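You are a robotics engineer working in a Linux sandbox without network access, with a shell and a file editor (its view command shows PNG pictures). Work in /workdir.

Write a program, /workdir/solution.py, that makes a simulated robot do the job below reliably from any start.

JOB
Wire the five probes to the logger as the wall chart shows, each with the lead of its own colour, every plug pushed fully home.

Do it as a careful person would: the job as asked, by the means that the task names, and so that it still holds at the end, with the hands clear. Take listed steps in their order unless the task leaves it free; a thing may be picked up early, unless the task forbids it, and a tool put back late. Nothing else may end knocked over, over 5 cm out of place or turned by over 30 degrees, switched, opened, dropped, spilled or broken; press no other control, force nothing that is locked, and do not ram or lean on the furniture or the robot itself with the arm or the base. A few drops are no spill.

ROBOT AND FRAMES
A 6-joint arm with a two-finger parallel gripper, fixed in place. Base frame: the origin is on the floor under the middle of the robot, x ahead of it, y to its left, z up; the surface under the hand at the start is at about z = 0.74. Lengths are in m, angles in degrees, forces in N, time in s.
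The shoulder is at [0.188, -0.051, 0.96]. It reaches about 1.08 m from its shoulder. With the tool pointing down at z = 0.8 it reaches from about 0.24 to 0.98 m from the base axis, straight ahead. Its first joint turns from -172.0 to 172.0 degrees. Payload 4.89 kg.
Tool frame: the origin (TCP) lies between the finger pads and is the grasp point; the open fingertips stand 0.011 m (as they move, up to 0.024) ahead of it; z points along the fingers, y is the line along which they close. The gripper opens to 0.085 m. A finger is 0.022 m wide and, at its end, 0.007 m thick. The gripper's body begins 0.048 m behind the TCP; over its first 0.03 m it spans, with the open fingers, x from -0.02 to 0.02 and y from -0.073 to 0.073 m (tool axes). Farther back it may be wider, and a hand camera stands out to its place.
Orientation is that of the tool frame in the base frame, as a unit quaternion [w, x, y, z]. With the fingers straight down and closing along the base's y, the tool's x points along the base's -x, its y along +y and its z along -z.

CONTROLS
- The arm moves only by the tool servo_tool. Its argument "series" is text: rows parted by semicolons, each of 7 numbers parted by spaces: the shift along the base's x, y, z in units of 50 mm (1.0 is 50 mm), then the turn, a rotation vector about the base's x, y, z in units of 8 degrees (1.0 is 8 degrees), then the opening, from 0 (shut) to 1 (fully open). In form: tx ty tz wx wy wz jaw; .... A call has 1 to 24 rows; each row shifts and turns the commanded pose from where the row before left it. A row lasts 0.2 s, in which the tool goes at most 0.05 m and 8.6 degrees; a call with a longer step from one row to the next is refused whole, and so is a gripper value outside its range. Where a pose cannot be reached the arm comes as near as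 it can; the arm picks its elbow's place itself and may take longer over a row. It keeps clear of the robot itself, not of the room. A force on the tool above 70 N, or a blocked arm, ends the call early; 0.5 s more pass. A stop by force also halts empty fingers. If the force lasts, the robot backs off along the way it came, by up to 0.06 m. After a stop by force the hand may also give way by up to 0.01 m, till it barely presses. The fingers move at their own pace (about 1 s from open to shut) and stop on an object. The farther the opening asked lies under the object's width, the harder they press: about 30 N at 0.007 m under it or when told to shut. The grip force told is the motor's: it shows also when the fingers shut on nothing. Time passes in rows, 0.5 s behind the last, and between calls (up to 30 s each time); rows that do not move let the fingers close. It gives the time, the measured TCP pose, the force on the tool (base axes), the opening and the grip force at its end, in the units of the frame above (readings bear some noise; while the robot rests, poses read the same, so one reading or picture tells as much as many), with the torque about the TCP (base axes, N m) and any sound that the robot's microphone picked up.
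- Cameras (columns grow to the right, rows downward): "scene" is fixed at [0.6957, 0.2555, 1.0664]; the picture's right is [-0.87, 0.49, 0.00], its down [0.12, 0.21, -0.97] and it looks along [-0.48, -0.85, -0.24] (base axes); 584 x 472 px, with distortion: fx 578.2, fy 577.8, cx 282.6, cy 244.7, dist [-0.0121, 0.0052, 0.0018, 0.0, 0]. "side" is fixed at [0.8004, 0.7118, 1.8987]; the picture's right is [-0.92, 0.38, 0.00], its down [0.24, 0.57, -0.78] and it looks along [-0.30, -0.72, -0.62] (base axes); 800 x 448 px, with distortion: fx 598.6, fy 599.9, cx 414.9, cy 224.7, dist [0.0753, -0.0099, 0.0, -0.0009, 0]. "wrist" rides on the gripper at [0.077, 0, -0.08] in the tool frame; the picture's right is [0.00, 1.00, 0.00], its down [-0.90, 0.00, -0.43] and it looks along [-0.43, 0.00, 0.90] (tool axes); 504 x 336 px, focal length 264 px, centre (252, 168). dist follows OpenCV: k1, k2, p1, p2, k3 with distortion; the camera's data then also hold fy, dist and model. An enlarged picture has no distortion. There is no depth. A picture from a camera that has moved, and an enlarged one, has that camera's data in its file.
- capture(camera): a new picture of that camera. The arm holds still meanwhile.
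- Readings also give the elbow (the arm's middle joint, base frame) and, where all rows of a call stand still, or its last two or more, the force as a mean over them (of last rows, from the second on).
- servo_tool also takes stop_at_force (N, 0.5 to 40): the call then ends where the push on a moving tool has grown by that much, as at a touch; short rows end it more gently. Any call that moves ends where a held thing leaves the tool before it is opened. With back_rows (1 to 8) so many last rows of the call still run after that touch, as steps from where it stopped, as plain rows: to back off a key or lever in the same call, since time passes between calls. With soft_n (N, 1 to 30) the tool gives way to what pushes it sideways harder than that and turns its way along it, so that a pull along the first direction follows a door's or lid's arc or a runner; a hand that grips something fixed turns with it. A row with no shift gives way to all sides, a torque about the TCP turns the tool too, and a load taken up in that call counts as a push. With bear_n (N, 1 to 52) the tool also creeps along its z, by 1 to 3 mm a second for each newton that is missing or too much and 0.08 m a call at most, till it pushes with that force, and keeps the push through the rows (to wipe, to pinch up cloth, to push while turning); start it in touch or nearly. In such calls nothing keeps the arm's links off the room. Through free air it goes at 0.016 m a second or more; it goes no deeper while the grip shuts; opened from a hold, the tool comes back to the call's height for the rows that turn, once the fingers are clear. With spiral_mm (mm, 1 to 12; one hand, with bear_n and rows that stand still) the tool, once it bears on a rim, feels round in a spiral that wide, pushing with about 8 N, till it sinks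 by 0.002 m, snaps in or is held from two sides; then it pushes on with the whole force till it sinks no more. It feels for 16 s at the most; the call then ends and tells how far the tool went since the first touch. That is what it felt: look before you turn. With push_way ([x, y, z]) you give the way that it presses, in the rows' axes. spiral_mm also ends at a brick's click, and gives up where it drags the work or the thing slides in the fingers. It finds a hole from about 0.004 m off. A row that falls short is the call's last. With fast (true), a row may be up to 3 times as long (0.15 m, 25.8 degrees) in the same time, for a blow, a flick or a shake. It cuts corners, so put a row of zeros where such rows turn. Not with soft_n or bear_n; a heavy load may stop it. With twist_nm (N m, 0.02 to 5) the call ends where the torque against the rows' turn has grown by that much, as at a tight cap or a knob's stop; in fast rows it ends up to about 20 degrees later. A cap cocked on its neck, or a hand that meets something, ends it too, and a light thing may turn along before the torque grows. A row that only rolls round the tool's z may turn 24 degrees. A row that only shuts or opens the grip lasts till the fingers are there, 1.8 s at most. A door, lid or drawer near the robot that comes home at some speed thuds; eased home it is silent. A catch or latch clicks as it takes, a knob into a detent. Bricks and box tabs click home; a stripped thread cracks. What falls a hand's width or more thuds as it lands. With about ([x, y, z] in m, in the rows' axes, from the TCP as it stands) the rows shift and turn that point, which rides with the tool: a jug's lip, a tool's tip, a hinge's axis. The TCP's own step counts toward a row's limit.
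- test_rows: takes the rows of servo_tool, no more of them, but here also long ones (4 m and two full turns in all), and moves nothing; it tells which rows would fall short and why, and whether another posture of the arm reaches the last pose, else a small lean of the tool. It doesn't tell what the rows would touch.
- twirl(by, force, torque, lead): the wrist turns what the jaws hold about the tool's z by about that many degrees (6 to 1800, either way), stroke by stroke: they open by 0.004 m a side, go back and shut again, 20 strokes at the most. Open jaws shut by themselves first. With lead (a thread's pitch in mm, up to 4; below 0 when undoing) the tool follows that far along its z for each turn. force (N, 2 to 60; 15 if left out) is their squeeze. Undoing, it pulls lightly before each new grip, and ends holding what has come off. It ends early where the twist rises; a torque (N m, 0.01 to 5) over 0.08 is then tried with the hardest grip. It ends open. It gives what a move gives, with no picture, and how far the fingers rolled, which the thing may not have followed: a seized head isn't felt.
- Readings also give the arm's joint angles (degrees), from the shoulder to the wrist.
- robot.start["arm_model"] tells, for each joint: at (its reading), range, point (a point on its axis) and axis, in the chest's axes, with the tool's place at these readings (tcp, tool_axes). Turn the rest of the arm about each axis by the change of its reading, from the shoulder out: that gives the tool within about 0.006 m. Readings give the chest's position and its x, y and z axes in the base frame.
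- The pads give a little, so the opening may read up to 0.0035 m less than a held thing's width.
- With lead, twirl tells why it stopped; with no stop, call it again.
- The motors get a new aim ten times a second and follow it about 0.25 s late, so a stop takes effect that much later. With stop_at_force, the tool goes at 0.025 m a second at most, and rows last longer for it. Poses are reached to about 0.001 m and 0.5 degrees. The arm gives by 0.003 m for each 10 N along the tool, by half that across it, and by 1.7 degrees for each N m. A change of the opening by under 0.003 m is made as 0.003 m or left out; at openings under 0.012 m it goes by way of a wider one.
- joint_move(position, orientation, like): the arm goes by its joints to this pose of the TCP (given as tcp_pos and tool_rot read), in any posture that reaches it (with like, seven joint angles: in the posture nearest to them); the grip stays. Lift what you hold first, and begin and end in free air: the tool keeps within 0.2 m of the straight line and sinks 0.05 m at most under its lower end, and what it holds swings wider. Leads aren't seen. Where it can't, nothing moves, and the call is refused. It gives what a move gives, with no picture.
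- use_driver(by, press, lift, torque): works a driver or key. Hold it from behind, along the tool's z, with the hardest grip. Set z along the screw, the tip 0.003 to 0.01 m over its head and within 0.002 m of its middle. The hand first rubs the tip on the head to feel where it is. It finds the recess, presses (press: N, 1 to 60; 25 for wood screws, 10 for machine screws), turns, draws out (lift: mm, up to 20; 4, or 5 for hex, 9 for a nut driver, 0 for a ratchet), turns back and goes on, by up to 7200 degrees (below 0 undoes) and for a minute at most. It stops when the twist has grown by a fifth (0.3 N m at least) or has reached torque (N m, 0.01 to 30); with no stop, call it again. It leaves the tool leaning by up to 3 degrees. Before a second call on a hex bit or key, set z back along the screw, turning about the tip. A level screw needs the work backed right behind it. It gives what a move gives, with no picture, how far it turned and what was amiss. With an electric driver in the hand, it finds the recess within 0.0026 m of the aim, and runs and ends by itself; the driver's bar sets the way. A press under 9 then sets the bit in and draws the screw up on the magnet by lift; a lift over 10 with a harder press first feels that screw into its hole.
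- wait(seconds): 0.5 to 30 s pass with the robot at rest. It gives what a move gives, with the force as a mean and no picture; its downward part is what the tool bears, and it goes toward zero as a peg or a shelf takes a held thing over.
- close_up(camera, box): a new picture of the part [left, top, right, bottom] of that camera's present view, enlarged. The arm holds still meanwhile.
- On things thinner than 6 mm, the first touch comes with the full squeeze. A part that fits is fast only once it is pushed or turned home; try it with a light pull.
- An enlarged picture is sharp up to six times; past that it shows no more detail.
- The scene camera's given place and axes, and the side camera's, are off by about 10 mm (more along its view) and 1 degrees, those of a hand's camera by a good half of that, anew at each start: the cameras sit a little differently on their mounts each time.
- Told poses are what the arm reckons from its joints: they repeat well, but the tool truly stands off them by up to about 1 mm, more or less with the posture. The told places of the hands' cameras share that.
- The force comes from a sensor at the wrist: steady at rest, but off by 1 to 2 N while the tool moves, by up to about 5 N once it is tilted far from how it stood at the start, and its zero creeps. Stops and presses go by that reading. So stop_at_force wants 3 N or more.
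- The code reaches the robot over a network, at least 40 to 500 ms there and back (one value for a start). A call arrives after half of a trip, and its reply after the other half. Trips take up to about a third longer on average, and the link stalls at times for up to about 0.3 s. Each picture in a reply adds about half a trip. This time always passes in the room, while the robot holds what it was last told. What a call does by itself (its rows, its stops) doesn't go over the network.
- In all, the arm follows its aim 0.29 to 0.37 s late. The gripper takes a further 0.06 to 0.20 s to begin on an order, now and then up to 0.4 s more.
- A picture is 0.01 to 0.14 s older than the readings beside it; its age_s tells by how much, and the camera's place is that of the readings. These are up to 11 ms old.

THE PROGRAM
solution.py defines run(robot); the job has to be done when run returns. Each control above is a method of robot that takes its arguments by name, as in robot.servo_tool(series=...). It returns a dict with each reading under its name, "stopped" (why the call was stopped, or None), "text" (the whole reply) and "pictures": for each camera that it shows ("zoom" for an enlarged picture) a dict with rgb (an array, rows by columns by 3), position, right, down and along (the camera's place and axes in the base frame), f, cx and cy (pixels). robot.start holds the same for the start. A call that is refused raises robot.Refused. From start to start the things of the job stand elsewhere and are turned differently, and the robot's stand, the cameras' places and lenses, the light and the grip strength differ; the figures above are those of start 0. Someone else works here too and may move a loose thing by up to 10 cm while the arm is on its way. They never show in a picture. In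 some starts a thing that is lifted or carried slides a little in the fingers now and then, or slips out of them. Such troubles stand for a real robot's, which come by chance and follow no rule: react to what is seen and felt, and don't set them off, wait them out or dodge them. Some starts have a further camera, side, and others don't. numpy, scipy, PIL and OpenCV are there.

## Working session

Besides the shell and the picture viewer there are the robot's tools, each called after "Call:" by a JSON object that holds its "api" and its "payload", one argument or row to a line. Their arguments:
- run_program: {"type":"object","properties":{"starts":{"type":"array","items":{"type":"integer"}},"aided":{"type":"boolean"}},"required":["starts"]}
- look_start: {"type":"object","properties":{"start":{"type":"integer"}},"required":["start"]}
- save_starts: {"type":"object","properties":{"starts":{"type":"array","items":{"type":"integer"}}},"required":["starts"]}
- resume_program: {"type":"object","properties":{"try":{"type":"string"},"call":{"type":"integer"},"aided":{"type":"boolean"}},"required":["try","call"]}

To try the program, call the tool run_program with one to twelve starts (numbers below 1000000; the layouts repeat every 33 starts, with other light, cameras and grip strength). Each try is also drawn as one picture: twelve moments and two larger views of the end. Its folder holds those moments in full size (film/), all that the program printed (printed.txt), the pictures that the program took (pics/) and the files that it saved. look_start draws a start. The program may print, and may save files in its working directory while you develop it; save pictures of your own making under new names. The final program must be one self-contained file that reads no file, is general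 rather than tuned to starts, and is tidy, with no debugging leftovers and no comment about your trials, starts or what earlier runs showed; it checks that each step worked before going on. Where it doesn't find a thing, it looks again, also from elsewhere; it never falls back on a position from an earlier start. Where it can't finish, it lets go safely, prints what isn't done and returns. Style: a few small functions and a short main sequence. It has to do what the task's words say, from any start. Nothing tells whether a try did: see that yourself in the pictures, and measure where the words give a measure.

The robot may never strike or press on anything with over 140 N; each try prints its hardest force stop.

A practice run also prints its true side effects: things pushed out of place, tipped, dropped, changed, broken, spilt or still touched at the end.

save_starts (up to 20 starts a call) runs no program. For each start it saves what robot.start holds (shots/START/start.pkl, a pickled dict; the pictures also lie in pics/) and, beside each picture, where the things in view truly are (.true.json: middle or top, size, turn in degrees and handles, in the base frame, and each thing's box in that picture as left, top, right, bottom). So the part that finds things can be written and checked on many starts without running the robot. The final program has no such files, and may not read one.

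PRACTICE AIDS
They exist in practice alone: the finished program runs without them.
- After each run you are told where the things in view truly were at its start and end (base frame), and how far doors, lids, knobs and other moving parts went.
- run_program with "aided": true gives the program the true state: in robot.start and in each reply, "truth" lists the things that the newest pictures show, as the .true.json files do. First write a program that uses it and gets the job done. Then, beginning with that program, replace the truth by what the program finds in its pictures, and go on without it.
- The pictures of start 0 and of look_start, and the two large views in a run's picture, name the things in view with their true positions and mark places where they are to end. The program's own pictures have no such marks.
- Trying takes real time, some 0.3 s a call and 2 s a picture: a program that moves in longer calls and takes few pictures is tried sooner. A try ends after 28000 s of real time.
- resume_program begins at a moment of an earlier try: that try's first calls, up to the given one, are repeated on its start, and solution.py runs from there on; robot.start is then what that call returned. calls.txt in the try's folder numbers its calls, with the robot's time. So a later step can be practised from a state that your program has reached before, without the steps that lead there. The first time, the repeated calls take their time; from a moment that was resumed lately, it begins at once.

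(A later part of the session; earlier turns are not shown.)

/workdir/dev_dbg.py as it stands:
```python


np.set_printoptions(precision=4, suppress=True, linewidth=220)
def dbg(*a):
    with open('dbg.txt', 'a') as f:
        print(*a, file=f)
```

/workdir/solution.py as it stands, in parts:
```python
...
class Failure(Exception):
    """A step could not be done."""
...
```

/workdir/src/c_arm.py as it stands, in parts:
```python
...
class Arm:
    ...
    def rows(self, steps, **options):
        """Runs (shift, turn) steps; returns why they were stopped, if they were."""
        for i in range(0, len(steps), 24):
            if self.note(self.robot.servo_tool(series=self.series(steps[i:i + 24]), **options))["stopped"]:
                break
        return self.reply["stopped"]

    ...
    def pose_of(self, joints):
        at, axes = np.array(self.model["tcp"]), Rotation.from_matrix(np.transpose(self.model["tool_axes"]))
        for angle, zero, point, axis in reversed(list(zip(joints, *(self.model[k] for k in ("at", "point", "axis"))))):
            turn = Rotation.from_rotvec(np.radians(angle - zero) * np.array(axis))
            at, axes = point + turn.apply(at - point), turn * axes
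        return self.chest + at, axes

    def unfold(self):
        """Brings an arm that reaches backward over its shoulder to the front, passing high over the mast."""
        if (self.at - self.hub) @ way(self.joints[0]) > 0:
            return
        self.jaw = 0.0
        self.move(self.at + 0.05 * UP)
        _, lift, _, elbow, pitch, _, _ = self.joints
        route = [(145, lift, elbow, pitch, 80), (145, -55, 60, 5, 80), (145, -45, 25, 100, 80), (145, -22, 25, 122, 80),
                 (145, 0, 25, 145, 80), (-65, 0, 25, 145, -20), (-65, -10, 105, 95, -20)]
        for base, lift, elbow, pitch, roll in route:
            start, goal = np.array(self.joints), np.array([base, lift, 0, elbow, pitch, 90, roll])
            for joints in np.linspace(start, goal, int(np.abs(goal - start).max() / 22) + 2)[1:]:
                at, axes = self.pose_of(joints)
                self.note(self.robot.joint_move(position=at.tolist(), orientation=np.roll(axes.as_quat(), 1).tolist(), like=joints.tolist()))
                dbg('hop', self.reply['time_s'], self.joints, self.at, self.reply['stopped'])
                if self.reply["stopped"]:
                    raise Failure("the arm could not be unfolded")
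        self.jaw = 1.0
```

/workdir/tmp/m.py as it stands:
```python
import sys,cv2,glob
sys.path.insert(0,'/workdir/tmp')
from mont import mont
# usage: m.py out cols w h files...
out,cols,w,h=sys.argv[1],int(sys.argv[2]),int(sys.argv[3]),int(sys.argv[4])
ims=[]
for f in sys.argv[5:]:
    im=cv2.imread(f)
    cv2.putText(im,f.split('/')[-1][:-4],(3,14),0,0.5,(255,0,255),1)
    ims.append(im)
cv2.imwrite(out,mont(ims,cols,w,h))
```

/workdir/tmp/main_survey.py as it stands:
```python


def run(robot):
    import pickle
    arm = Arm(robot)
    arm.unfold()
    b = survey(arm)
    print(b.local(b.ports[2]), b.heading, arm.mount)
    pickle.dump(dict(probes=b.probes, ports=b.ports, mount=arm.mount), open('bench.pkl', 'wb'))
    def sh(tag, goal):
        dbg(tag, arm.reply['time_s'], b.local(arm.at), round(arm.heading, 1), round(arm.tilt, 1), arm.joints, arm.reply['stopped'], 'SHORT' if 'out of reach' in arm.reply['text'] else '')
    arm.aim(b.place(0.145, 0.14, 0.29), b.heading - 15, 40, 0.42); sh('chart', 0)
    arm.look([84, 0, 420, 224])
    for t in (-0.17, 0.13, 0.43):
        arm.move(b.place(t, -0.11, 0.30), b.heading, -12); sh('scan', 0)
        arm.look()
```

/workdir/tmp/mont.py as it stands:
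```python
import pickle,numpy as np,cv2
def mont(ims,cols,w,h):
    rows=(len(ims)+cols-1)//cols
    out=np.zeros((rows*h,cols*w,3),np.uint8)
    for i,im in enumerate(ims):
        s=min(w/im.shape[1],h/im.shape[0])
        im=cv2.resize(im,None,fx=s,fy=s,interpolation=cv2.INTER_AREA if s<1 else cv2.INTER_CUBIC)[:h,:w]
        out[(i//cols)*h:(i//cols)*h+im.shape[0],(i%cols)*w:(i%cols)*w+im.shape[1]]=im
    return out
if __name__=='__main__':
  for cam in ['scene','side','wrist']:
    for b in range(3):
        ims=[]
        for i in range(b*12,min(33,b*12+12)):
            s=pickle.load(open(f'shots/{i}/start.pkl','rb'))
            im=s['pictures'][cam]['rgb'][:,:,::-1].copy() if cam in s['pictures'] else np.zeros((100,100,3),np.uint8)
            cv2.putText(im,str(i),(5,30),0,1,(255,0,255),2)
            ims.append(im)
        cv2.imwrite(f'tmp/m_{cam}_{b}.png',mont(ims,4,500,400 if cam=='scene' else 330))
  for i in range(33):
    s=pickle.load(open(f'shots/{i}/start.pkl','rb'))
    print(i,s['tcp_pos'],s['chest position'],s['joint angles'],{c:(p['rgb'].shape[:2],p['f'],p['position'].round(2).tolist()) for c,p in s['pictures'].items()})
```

```bash
cd /workdir && cat runs/012_start30/dbg.txt; cat runs/012_start21/dbg.txt; ls runs/012_start30/film
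```

```text
hop 2.6 [101.6, -82.0, 0.0, 71.6, -10.3, 90.0, 80.1] [ 0.0079 -0.4103  1.1627] None
hop 4.2 [123.3, -82.0, 0.0, 71.5, -10.4, 90.1, 79.9] [ 0.1635 -0.4008  1.1626] None
hop 5.8 [144.9, -82.0, 0.0, 71.6, -10.3, 90.1, 80.1] [ 0.3041 -0.334   1.1625] None
hop 7.1 [144.8, -68.5, 0.0, 65.9, -2.6, 90.2, 80.0] [ 0.2394 -0.2895  1.2652] None
hop 8.4 [144.7, -55.1, 0.0, 60.0, 5.0, 90.2, 80.0] [ 0.1583 -0.2326  1.3519] None
hop 9.8 [144.6, -53.1, 0.0, 53.0, 23.8, 90.2, 79.8] [ 0.106  -0.1958  1.4266] None
hop 11.2 [144.6, -50.9, 0.0, 45.7, 42.7, 90.1, 79.9] [ 0.0793 -0.1776  1.5303] None
hop 12.6 [144.8, -48.9, 0.0, 38.8, 61.7, 90.1, 80.1] [ 0.0877 -0.1828  1.6449] None
hop 13.9 [144.8, -46.8, 0.0, 31.6, 80.5, 90.2, 80.3] [ 0.1318 -0.2137  1.7528] None
hop 15.3 [145.0, -44.8, 0.0, 24.6, 99.5, 90.0, 80.0] [ 0.2077 -0.2676  1.8359] None
hop 16.4 [144.9, -50.3, 0.0, 40.6, 119.3, 89.8, 80.5] [ 0.202  -0.2645  1.8476] the force on the tool passed its limit at 97 N (the readings are from after the stop); the commanded pose is now the measured one
probes [ 0.4429 -0.4371  0.825 ] 315 0.9237453
row [ 0.4253 -0.4194  0.801 ] (array([ 0.4305, -0.4215,  0.801 ]), np.float64(-45.25706754979461))
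row [ 0.2245 -0.6256  0.774 ] (array([ 0.2258, -0.6264,  0.774 ]), np.float64(-45.19296997287236))
adjust 35 [  0.4248  -0.4168   0.8008 -44.7539   0.2194  -0.6218   0.774  -44.7549  -0.0001  -0.0045  -0.0092  -0.0001  -0.0034  -0.0052] 0.08430061667632319 0.21817835875741604
adjust 35 [  0.4248  -0.4168   0.8008 -44.7564   0.2193  -0.6218   0.774  -44.7567  -0.0001  -0.0045  -0.0092  -0.0001  -0.0034  -0.0052] 0.08442954032033578 0.2288848607510249
adjust 35 [  0.4248  -0.4168   0.8008 -44.7562   0.2193  -0.6218   0.774  -44.7564  -0.0001  -0.0045  -0.0092  -0.0001  -0.0034  -0.0052] 0.08450298867415991 0.2293172467264164
chart 26.8 [ 0.074  -0.1219  0.4517] -59.8 39.7 [-86.8, -30.3, 0.0, 121.5, 127.7, 73.0, -21.4] None 
scan 29.9 [-0.1694 -0.1104  0.2995] -44.6 -12.2 [-45.2, 1.7, 0.0, 101.2, 90.7, 90.1, -0.6] None 
scan 32.9 [ 0.1302 -0.1095  0.3007] -44.7 -12.0 [-78.7, 3.3, 0.0, 99.8, 92.9, 96.5, -33.4] None 
scan 35.8 [ 0.4298 -0.1098  0.2997] -44.7 -11.9 [-99.7, 25.0, 0.0, 73.2, 91.2, 99.6, -54.4] None 
00_0s.png
01_0s.png
02_6s.png
03_6s.png
04_6s.png
05_11s.png
06_11s.png
07_16s.png
08_16s.png
09_16s.png
10_17s.png
11_17s.png
```

View /workdir/runs/012_start30/film.png

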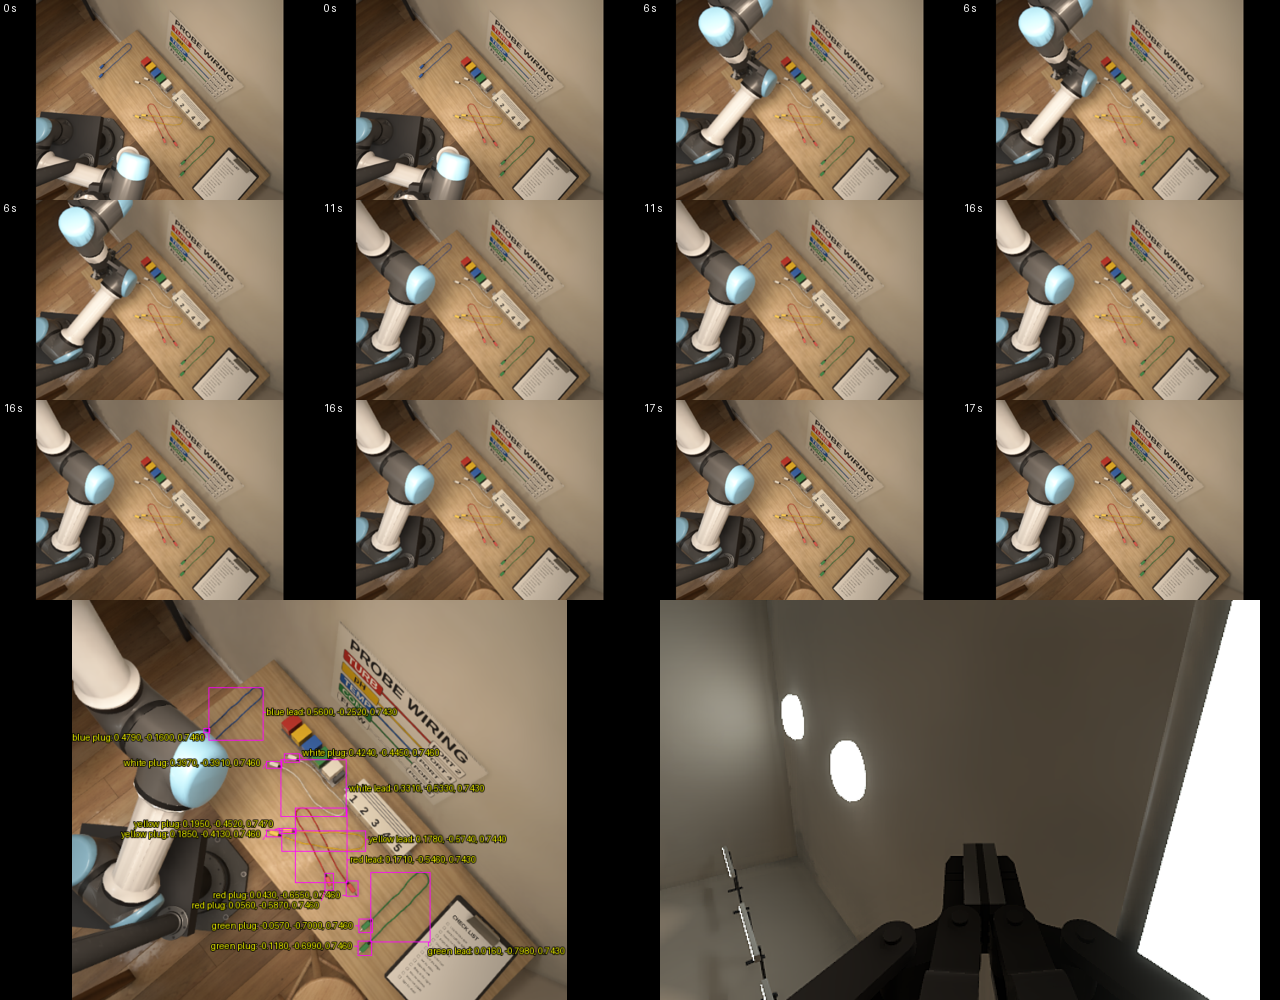

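```bash
cd /workdir && cat runs/012_start30/calls.txt | cut -c1-200; cat runs/011_start30/printed.txt | cut -c1-260 | head -20; cat runs/010_start30/printed.txt | cut -c1-260 | head; ls runs/011_start30/pics | grep png;  python3 tmp/m.py tmp/a.png 3 600 336 $(ls runs/011_start30/pics/*side.png)
```

```text
1 1.2 s servo_tool
2 2.6 s joint_move
3 4.2 s joint_move
4 5.8 s joint_move
5 7.1 s joint_move
6 8.4 s joint_move
7 9.8 s joint_move
8 11.2 s joint_move
9 12.6 s joint_move
10 13.9 s joint_move
11 15.3 s joint_move
12 16.4 s joint_move
jm 2.9 2 [ 0.1026 -0.4068  1.178 ] 35.0 -0.0 [115.1, -80.0, 0.0, 69.9, -9.9, 89.9, 80.1] None []
jm 4.8 5 [ 0.3284 -0.3089  1.1778] 70.0 -0.1 [150.1, -80.0, 0.0, 70.0, -10.0, 89.9, 80.1] None []
jm 6.6 7 [ 0.1779 -0.2229  1.3521] 70.0 -0.1 [150.1, -54.9, 0.0, 60.1, 5.0, 89.9, 80.1] None []
refused [150, -35, 0, 60, 25, 90, 80] [-0.0261 -0.1052  1.4212] it found no way there; nothing moved
jm 10.7 12 [-0.0683 -0.0374  1.4701] -222.3 15.5 [137.8, -34.0, 0.0, 56.0, 37.6, 93.8, -1.0] the force on the tool passed its limit at 221 N (the readings are from after the stop) (hand on the robot's body); the commanded pose is now the measured one []
refused [70, -20, 0, 60, 40, 90, 60] [0.0047 0.2399 1.4175] it found no way there; nothing moved
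refused [20, -20, 0, 70, 50, 90, 30] [0.2537 0.213  1.3691] it found no way there; nothing moved
refused [-30, -15, 0, 80, 65, 90, 0] [ 0.426  -0.0567  1.294 ] it found no way there; nothing moved
jm 15.9 25 [-0.1272 -0.0866  1.5057] -179.8 33.5 [160.2, -36.4, 0.0, 64.1, 61.8, 87.2, -22.0] the arm was blocked (hand on the robot's body); the commanded pose is now the measured one []
-0.3908998701623684 0.13395604318971047
up 1.6 1 [-0.1396 -0.3618  1.2624] 0.0 0.0 [80.1, -67.1, 0.0, 52.3, -14.6, 90.0, 80.1] None []
in 2.8 2 [-0.1339 -0.3285  1.2627] 0.0 0.0 [80.0, -68.2, 0.0, 59.1, -9.3, 90.0, 80.0] None ["out of reach, approached as far as the arm can: row 2 (row 2: the arm would meet the robot's body; short by 0.026 m and 0.0 degrees)"]
refused it found no way there; nothing moved
in 4.0 3 [-0.1338 -0.3286  1.2626] 0.0 0.0 [80.0, -68.2, 0.0, 59.1, -9.2, 90.0, 80.0] None ["out of reach, approached as far as the arm can: row 1 (row 1: the arm would meet the robot's body; short by 0.03 m and 0.0 degrees)"]
refused it found no way there; nothing moved
in 5.1 5 [-0.1338 -0.3286  1.2626] 0.0 0.0 [80.0, -68.2, 0.0, 59.1, -9.2, 90.0, 80.0] None ["out of reach, approached as far as the arm can: row 1 (row 1: the arm would meet the robot's body; short by 0.03 m and 0.0 degrees)"]
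refused it found no way there; nothing moved
in 6.3 8 [-0.1338 -0.3286  1.2626] 0.0 0.0 [80.0, -68.2, 0.0, 59.1, -9.2, 90.0, 80.0] None ["out of reach, approached as far as the arm can: row 1 (row 1: the arm would meet the robot's body; short by 0.03 m and 0.0 degrees)"]
refused it found no way there; nothing moved
000_scene.png
000_side.png
000_wrist.png
003_side.png
005_side.png
008_side.png
010_side.png
012_side.png
015_side.png
017_side.png
019_side.png
021_side.png
```

View /workdir/tmp/a.png

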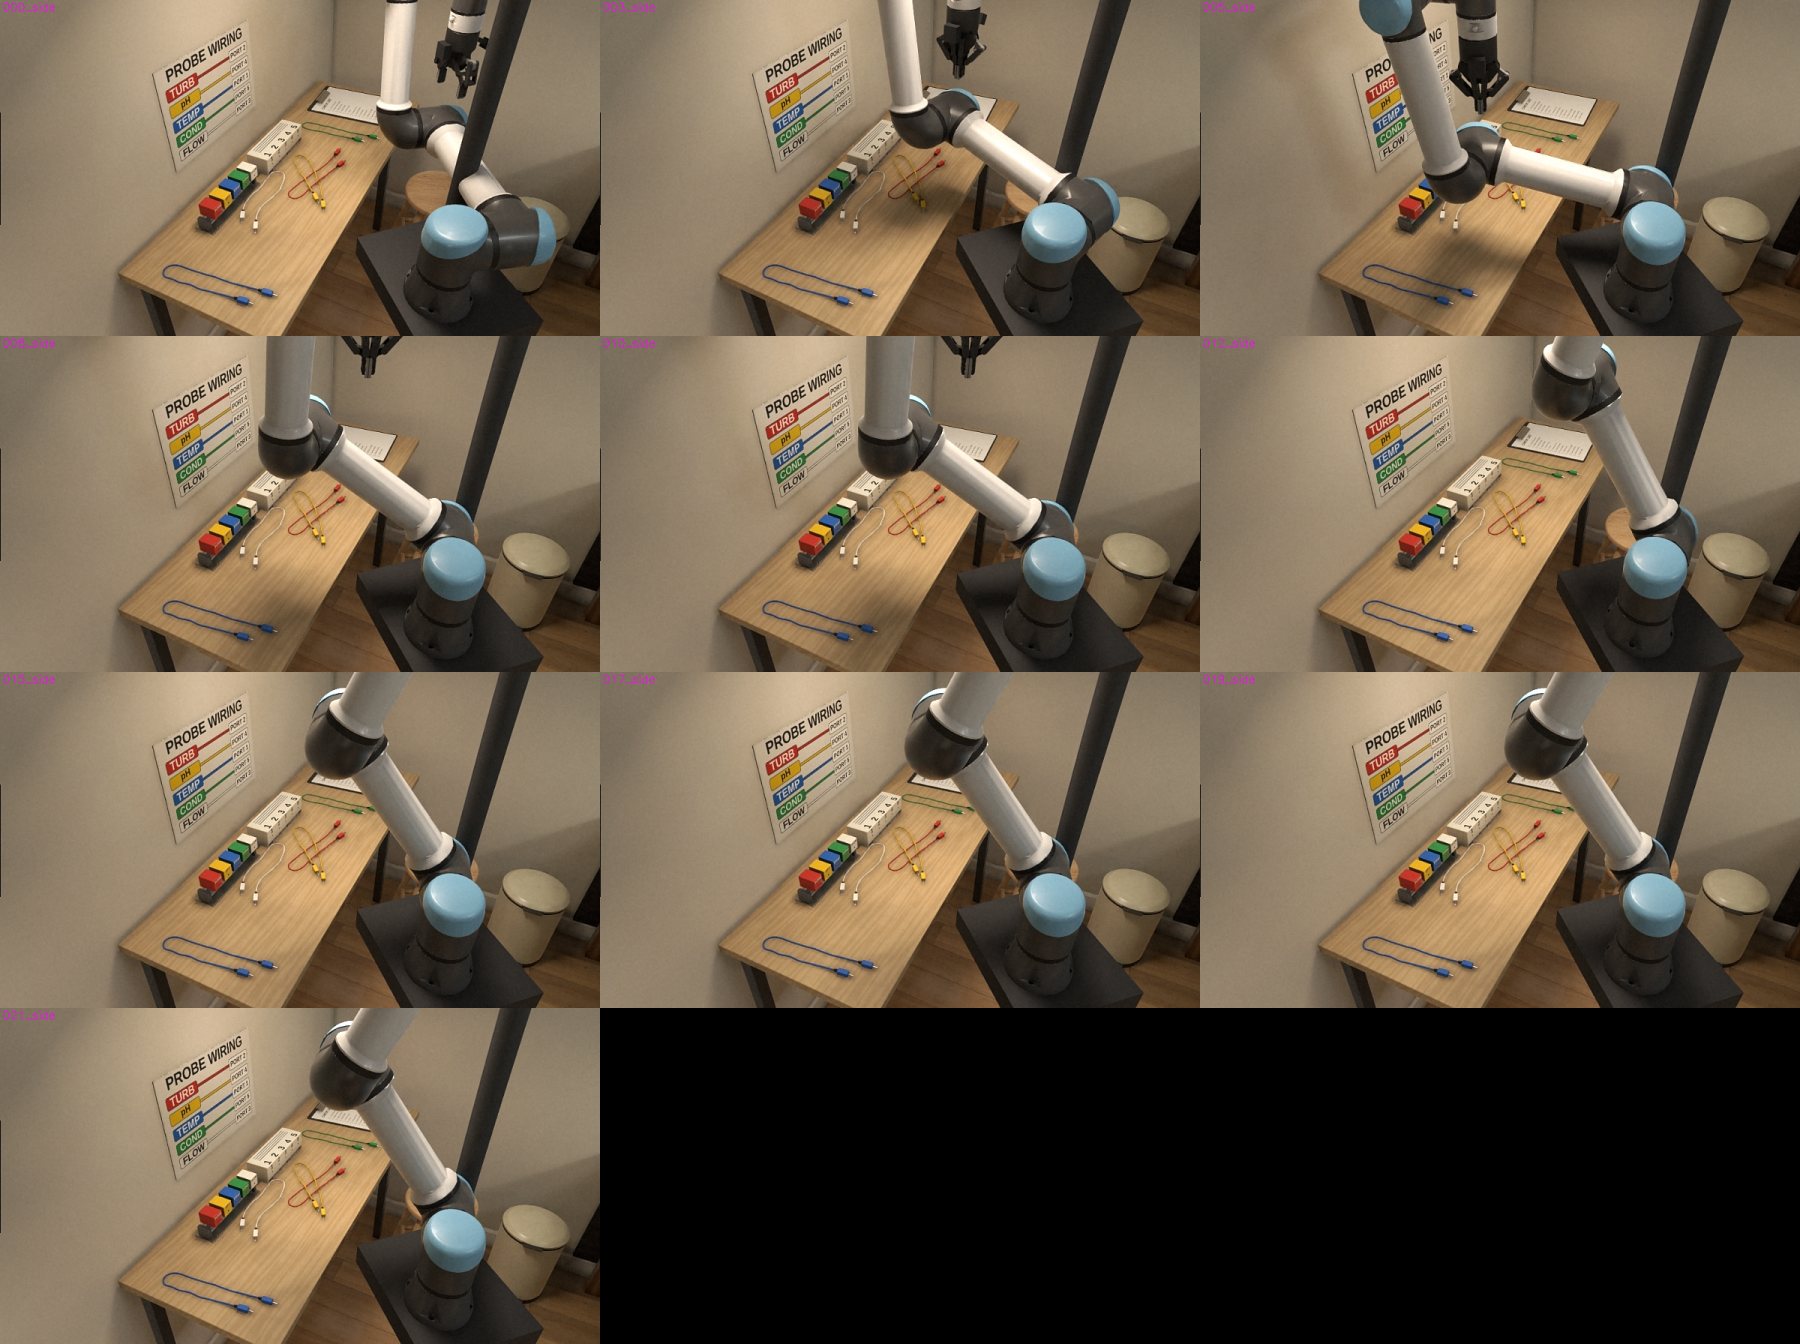

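```bash
cd /workdir && python3 - <<'E'
s=open('src/c_arm.py').read()
i=s.index("        for base, lift, elbow, pitch, roll in route:")
s=s[:i]+'''        for base, lift, elbow, pitch, roll in route:
            start, goal = np.array(self.joints), np.array([base, lift, 0, elbow, pitch, 90, roll])
            poses = [self.pose_of(joints) for joints in np.linspace(start, goal, int(np.abs(goal - start).max() / 2.5) + 2)]
            stopped = self.rows([(b - a, (turn_b * turn_a.inv()).as_rotvec()) for (a, turn_a), (b, turn_b) in zip(poses, poses[1:])])
            dbg('hop', self.reply['time_s'], goal, self.joints, self.at, self.reply['stopped'], [l for l in self.reply['text'].split('\\n') if 'short' in l])
            if stopped or np.abs(goal - self.joints).max() > 15:
                raise Failure("the arm could not be unfolded")
        self.jaw = 1.0
'''
open('src/c_arm.py','w').write(s)
E
cat src/*.py dev_dbg.py tmp/main_survey.py > solution.py; python3 -c "import solution"
```

```text
(no output)
```

Call:
{"api": "run_program", "payload": {
  "starts": [30],
  "aided": true
}}

```text
start 30: the program crashed; ended at 22 s after 7 calls; force stops 1, the hardest at 133 N; side effects: none; picture: runs/013_start30/film.png
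truly, at the start (base frame, m): red lead middle [0.171, -0.546, 0.743]; red plug middle [0.043, -0.655, 0.746], turned 169.0 degrees; red plug middle [0.056, -0.587, 0.746], turned 35.0 degrees; yellow lead middle [0.178, -0.574, 0.744]; yellow plug middle [0.185, -0.413, 0.746], turned 120.0 degrees; yellow plug middle [0.195, -0.452, 0.747], turned -89.0 degrees; blue lead middle [0.56, -0.252, 0.743]; blue plug middle [0.419, -0.163, 0.746], turned 142.0 degrees; blue plug middle [0.479, -0.16, 0.746], turned 114.0 degrees; green lead middle [0.016, -0.798, 0.743]; green plug middle [-0.118, -0.699, 0.746], turned 154.0 degrees; green plug middle [-0.057, -0.7, 0.746], turned 119.0 degrees; white lead middle [0.331, -0.533, 0.743]; white plug middle [0.397, -0.391, 0.746], turned 97.0 degrees; white plug middle [0.424, -0.445, 0.746], turned 52.0 degrees
truly, at the end (base frame, m): red lead middle [0.171, -0.546, 0.743]; red plug middle [0.043, -0.655, 0.746], turned 169.0 degrees; red plug middle [0.056, -0.587, 0.746], turned 35.0 degrees; yellow lead middle [0.178, -0.574, 0.744]; yellow plug middle [0.185, -0.413, 0.746], turned 120.0 degrees; yellow plug middle [0.195, -0.452, 0.747], turned -89.0 degrees; blue lead middle [0.56, -0.252, 0.743]; blue plug middle [0.419, -0.163, 0.746], turned 142.0 degrees; blue plug middle [0.479, -0.16, 0.746], turned 114.0 degrees; green lead middle [0.016, -0.798, 0.743]; green plug middle [-0.118, -0.699, 0.746], turned 154.0 degrees; green plug middle [-0.057, -0.7, 0.746], turned 119.0 degrees; white lead middle [0.331, -0.533, 0.743]; white plug middle [0.397, -0.391, 0.746], turned 97.0 degrees; white plug middle [0.424, -0.445, 0.746], turned 52.0 degrees
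Traceback (most recent call last):
  File "solution.py", line 336, in run
    arm.unfold()
    ~~~~~~~~~~^^
  File "solution.py", line 205, in unfold
    raise Failure("the arm could not be unfolded")
<run_path>.Failure: the arm could not be unfolded
```

```bash
cd /workdir && cat $(ls -d runs/* | tail -1)/dbg.txt
```

```text
hop 8.2 [145.  -82.    0.   71.6 -10.4  90.   80. ] [145.2, -82.0, 0.0, 71.6, -10.2, 89.8, 80.4] [ 0.3039 -0.3339  1.1629] None []
hop 11.2 [145 -55   0  60   5  90  80] [144.8, -54.9, 0.0, 59.8, 4.7, 90.2, 79.6] [ 0.159  -0.2327  1.3525] None []
hop 20.8 [145 -45   0  25 100  90  80] [144.9, -44.9, 0.0, 24.8, 99.7, 90.1, 80.0] [ 0.2077 -0.2673  1.8363] None []
hop 22.3 [145 -22   0  25 122  90  80] [144.6, -49.6, 0.0, 39.0, 117.7, 90.0, 80.6] [ 0.2023 -0.2654  1.8487] stopped in row 4: the force on the tool passed its limit at 133 N (the readings are from after the stop); the commanded pose is now the measured one []
```

```bash
cd /workdir && python3 - <<'E'
s=open('src/c_arm.py').read()
i=s.index("        route = ["); j=s.index("        for base, lift, elbow, pitch, roll in route:")
s=s[:i]+'''        route = [(145, lift, elbow, pitch, 80), (145, -60, 60, 0, 0), (145, -60, 52, 82, 0), (145, -28, 62, 124, 0),
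                 (145, -22, 62, 130, 0), (-65, -22, 62, 130, 0), (-65, -10, 105, 95, 0)]
'''+s[j:]
s=s.replace("zip(poses, poses[1:])])","zip(poses, poses[1:])], stop_at_force=20)").replace("self.reply['stopped'], [l for","self.force, self.reply['stopped'], [l for")
open('src/c_arm.py','w').write(s)
E
cat src/*.py dev_dbg.py tmp/main_survey.py > solution.py; python3 -c "import solution"
```

```text
(no output)
```

Call:
{"api": "run_program", "payload": {
  "starts": [30],
  "aided": true
}}

```text
start 30: the program crashed; ended at 90 s after 13 calls; force stops 0; side effects: none; picture: runs/014_start30/film.png
truly, at the start (base frame, m): red lead middle [0.171, -0.546, 0.743]; red plug middle [0.043, -0.655, 0.746], turned 169.0 degrees; red plug middle [0.056, -0.587, 0.746], turned 35.0 degrees; yellow lead middle [0.178, -0.574, 0.744]; yellow plug middle [0.185, -0.413, 0.746], turned 120.0 degrees; yellow plug middle [0.195, -0.452, 0.747], turned -89.0 degrees; blue lead middle [0.56, -0.252, 0.743]; blue plug middle [0.419, -0.163, 0.746], turned 142.0 degrees; blue plug middle [0.479, -0.16, 0.746], turned 114.0 degrees; green lead middle [0.016, -0.798, 0.743]; green plug middle [-0.118, -0.699, 0.746], turned 154.0 degrees; green plug middle [-0.057, -0.7, 0.746], turned 119.0 degrees; white lead middle [0.331, -0.533, 0.743]; white plug middle [0.397, -0.391, 0.746], turned 97.0 degrees; white plug middle [0.424, -0.445, 0.746], turned 52.0 degrees
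truly, at the end (base frame, m): red lead middle [0.171, -0.546, 0.743]; red plug middle [0.043, -0.655, 0.746], turned 169.0 degrees; red plug middle [0.056, -0.587, 0.746], turned 35.0 degrees; yellow lead middle [0.178, -0.574, 0.744]; yellow plug middle [0.185, -0.413, 0.746], turned 120.0 degrees; yellow plug middle [0.195, -0.452, 0.747], turned -89.0 degrees; blue lead middle [0.56, -0.252, 0.743]; blue plug middle [0.419, -0.163, 0.746], turned 142.0 degrees; blue plug middle [0.479, -0.16, 0.746], turned 114.0 degrees; green lead middle [0.016, -0.798, 0.743]; green plug middle [-0.118, -0.699, 0.746], turned 154.0 degrees; green plug middle [-0.057, -0.7, 0.746], turned 119.0 degrees; white lead middle [0.331, -0.533, 0.743]; white plug middle [0.397, -0.391, 0.746], turned 97.0 degrees; white plug middle [0.424, -0.445, 0.746], turned 52.0 degrees
Traceback (most recent call last):
  File "solution.py", line 336, in run
    arm.unfold()
    ~~~~~~~~~~^^
  File "solution.py", line 205, in unfold
    raise Failure("the arm could not be unfolded")
<run_path>.Failure: the arm could not be unfolded
```

```bash
cd /workdir && cat $(ls -d runs/* | tail -1)/dbg.txt
```

```text
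hop 21.7 [145.  -82.    0.   71.6 -10.4  90.   80. ] [145.2, -82.0, 0.0, 71.7, -10.3, 89.9, 80.2] [ 0.304  -0.3339  1.1629] [-0.4 -0.1  0.5] None []
hop 31.4 [145 -60   0  60   0  90   0] [145.1, -59.9, 0.0, 59.9, 0.0, 89.8, 0.3] [ 0.2026 -0.2637  1.323 ] [0.2 0.1 0.4] None []
hop 48.7 [145 -60   0  52  82  90   0] [144.8, -60.0, 0.0, 51.9, 81.8, 90.1, -0.1] [ 0.1312 -0.2136  1.6602] [-1.3 -2.  -4.4] None []
hop 68.1 [145 -28   0  62 124  90   0] [141.4, -28.8, 0.0, 62.0, 123.3, 86.1, -0.1] [-0.2307  0.0401  1.7603] [-0.8 -2.8 -3.7] None []
hop 71.9 [145 -22   0  62 130  90   0] [145.3, -21.9, 0.0, 62.0, 130.1, 90.6, -0.1] [-0.2917  0.0836  1.7538] [-1.  -2.8 -4. ] None []
hop 90.0 [-65 -22   0  62 130  90   0] [166.9, -17.0, 0.0, 59.9, 132.6, 169.5, 0.3] [-0.0981  0.1438  1.7534] [ 0.7 -0.2 -5.2] None ['out of reach, approached as far as the arm can: row 1 (row 1: joint 5 at its end (1 is at the shoulder); short by 0.016 m and 2.0 degrees)']
```

```bash
cd /workdir && python3 - <<'E'
s=open('src/c_arm.py').read()
i=s.index("        route = ["); j=s.index("        for base, lift, elbow, pitch, roll in route:")
s=s[:i]+'''        route = [(145, lift, elbow, pitch, 80), (145, -60, 60, 0, 0), (145, -60, 52, 82, 0), (145, -22, 62, 130, 0),
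                 (145, -20, 85, 65, 0), (-65, -20, 85, 65, 0), (-65, -10, 105, 95, 0)]
'''+s[j:]
open('src/c_arm.py','w').write(s)
E
cat src/*.py dev_dbg.py tmp/main_survey.py > solution.py; python3 -c "import solution"
```

```text
(no output)
```

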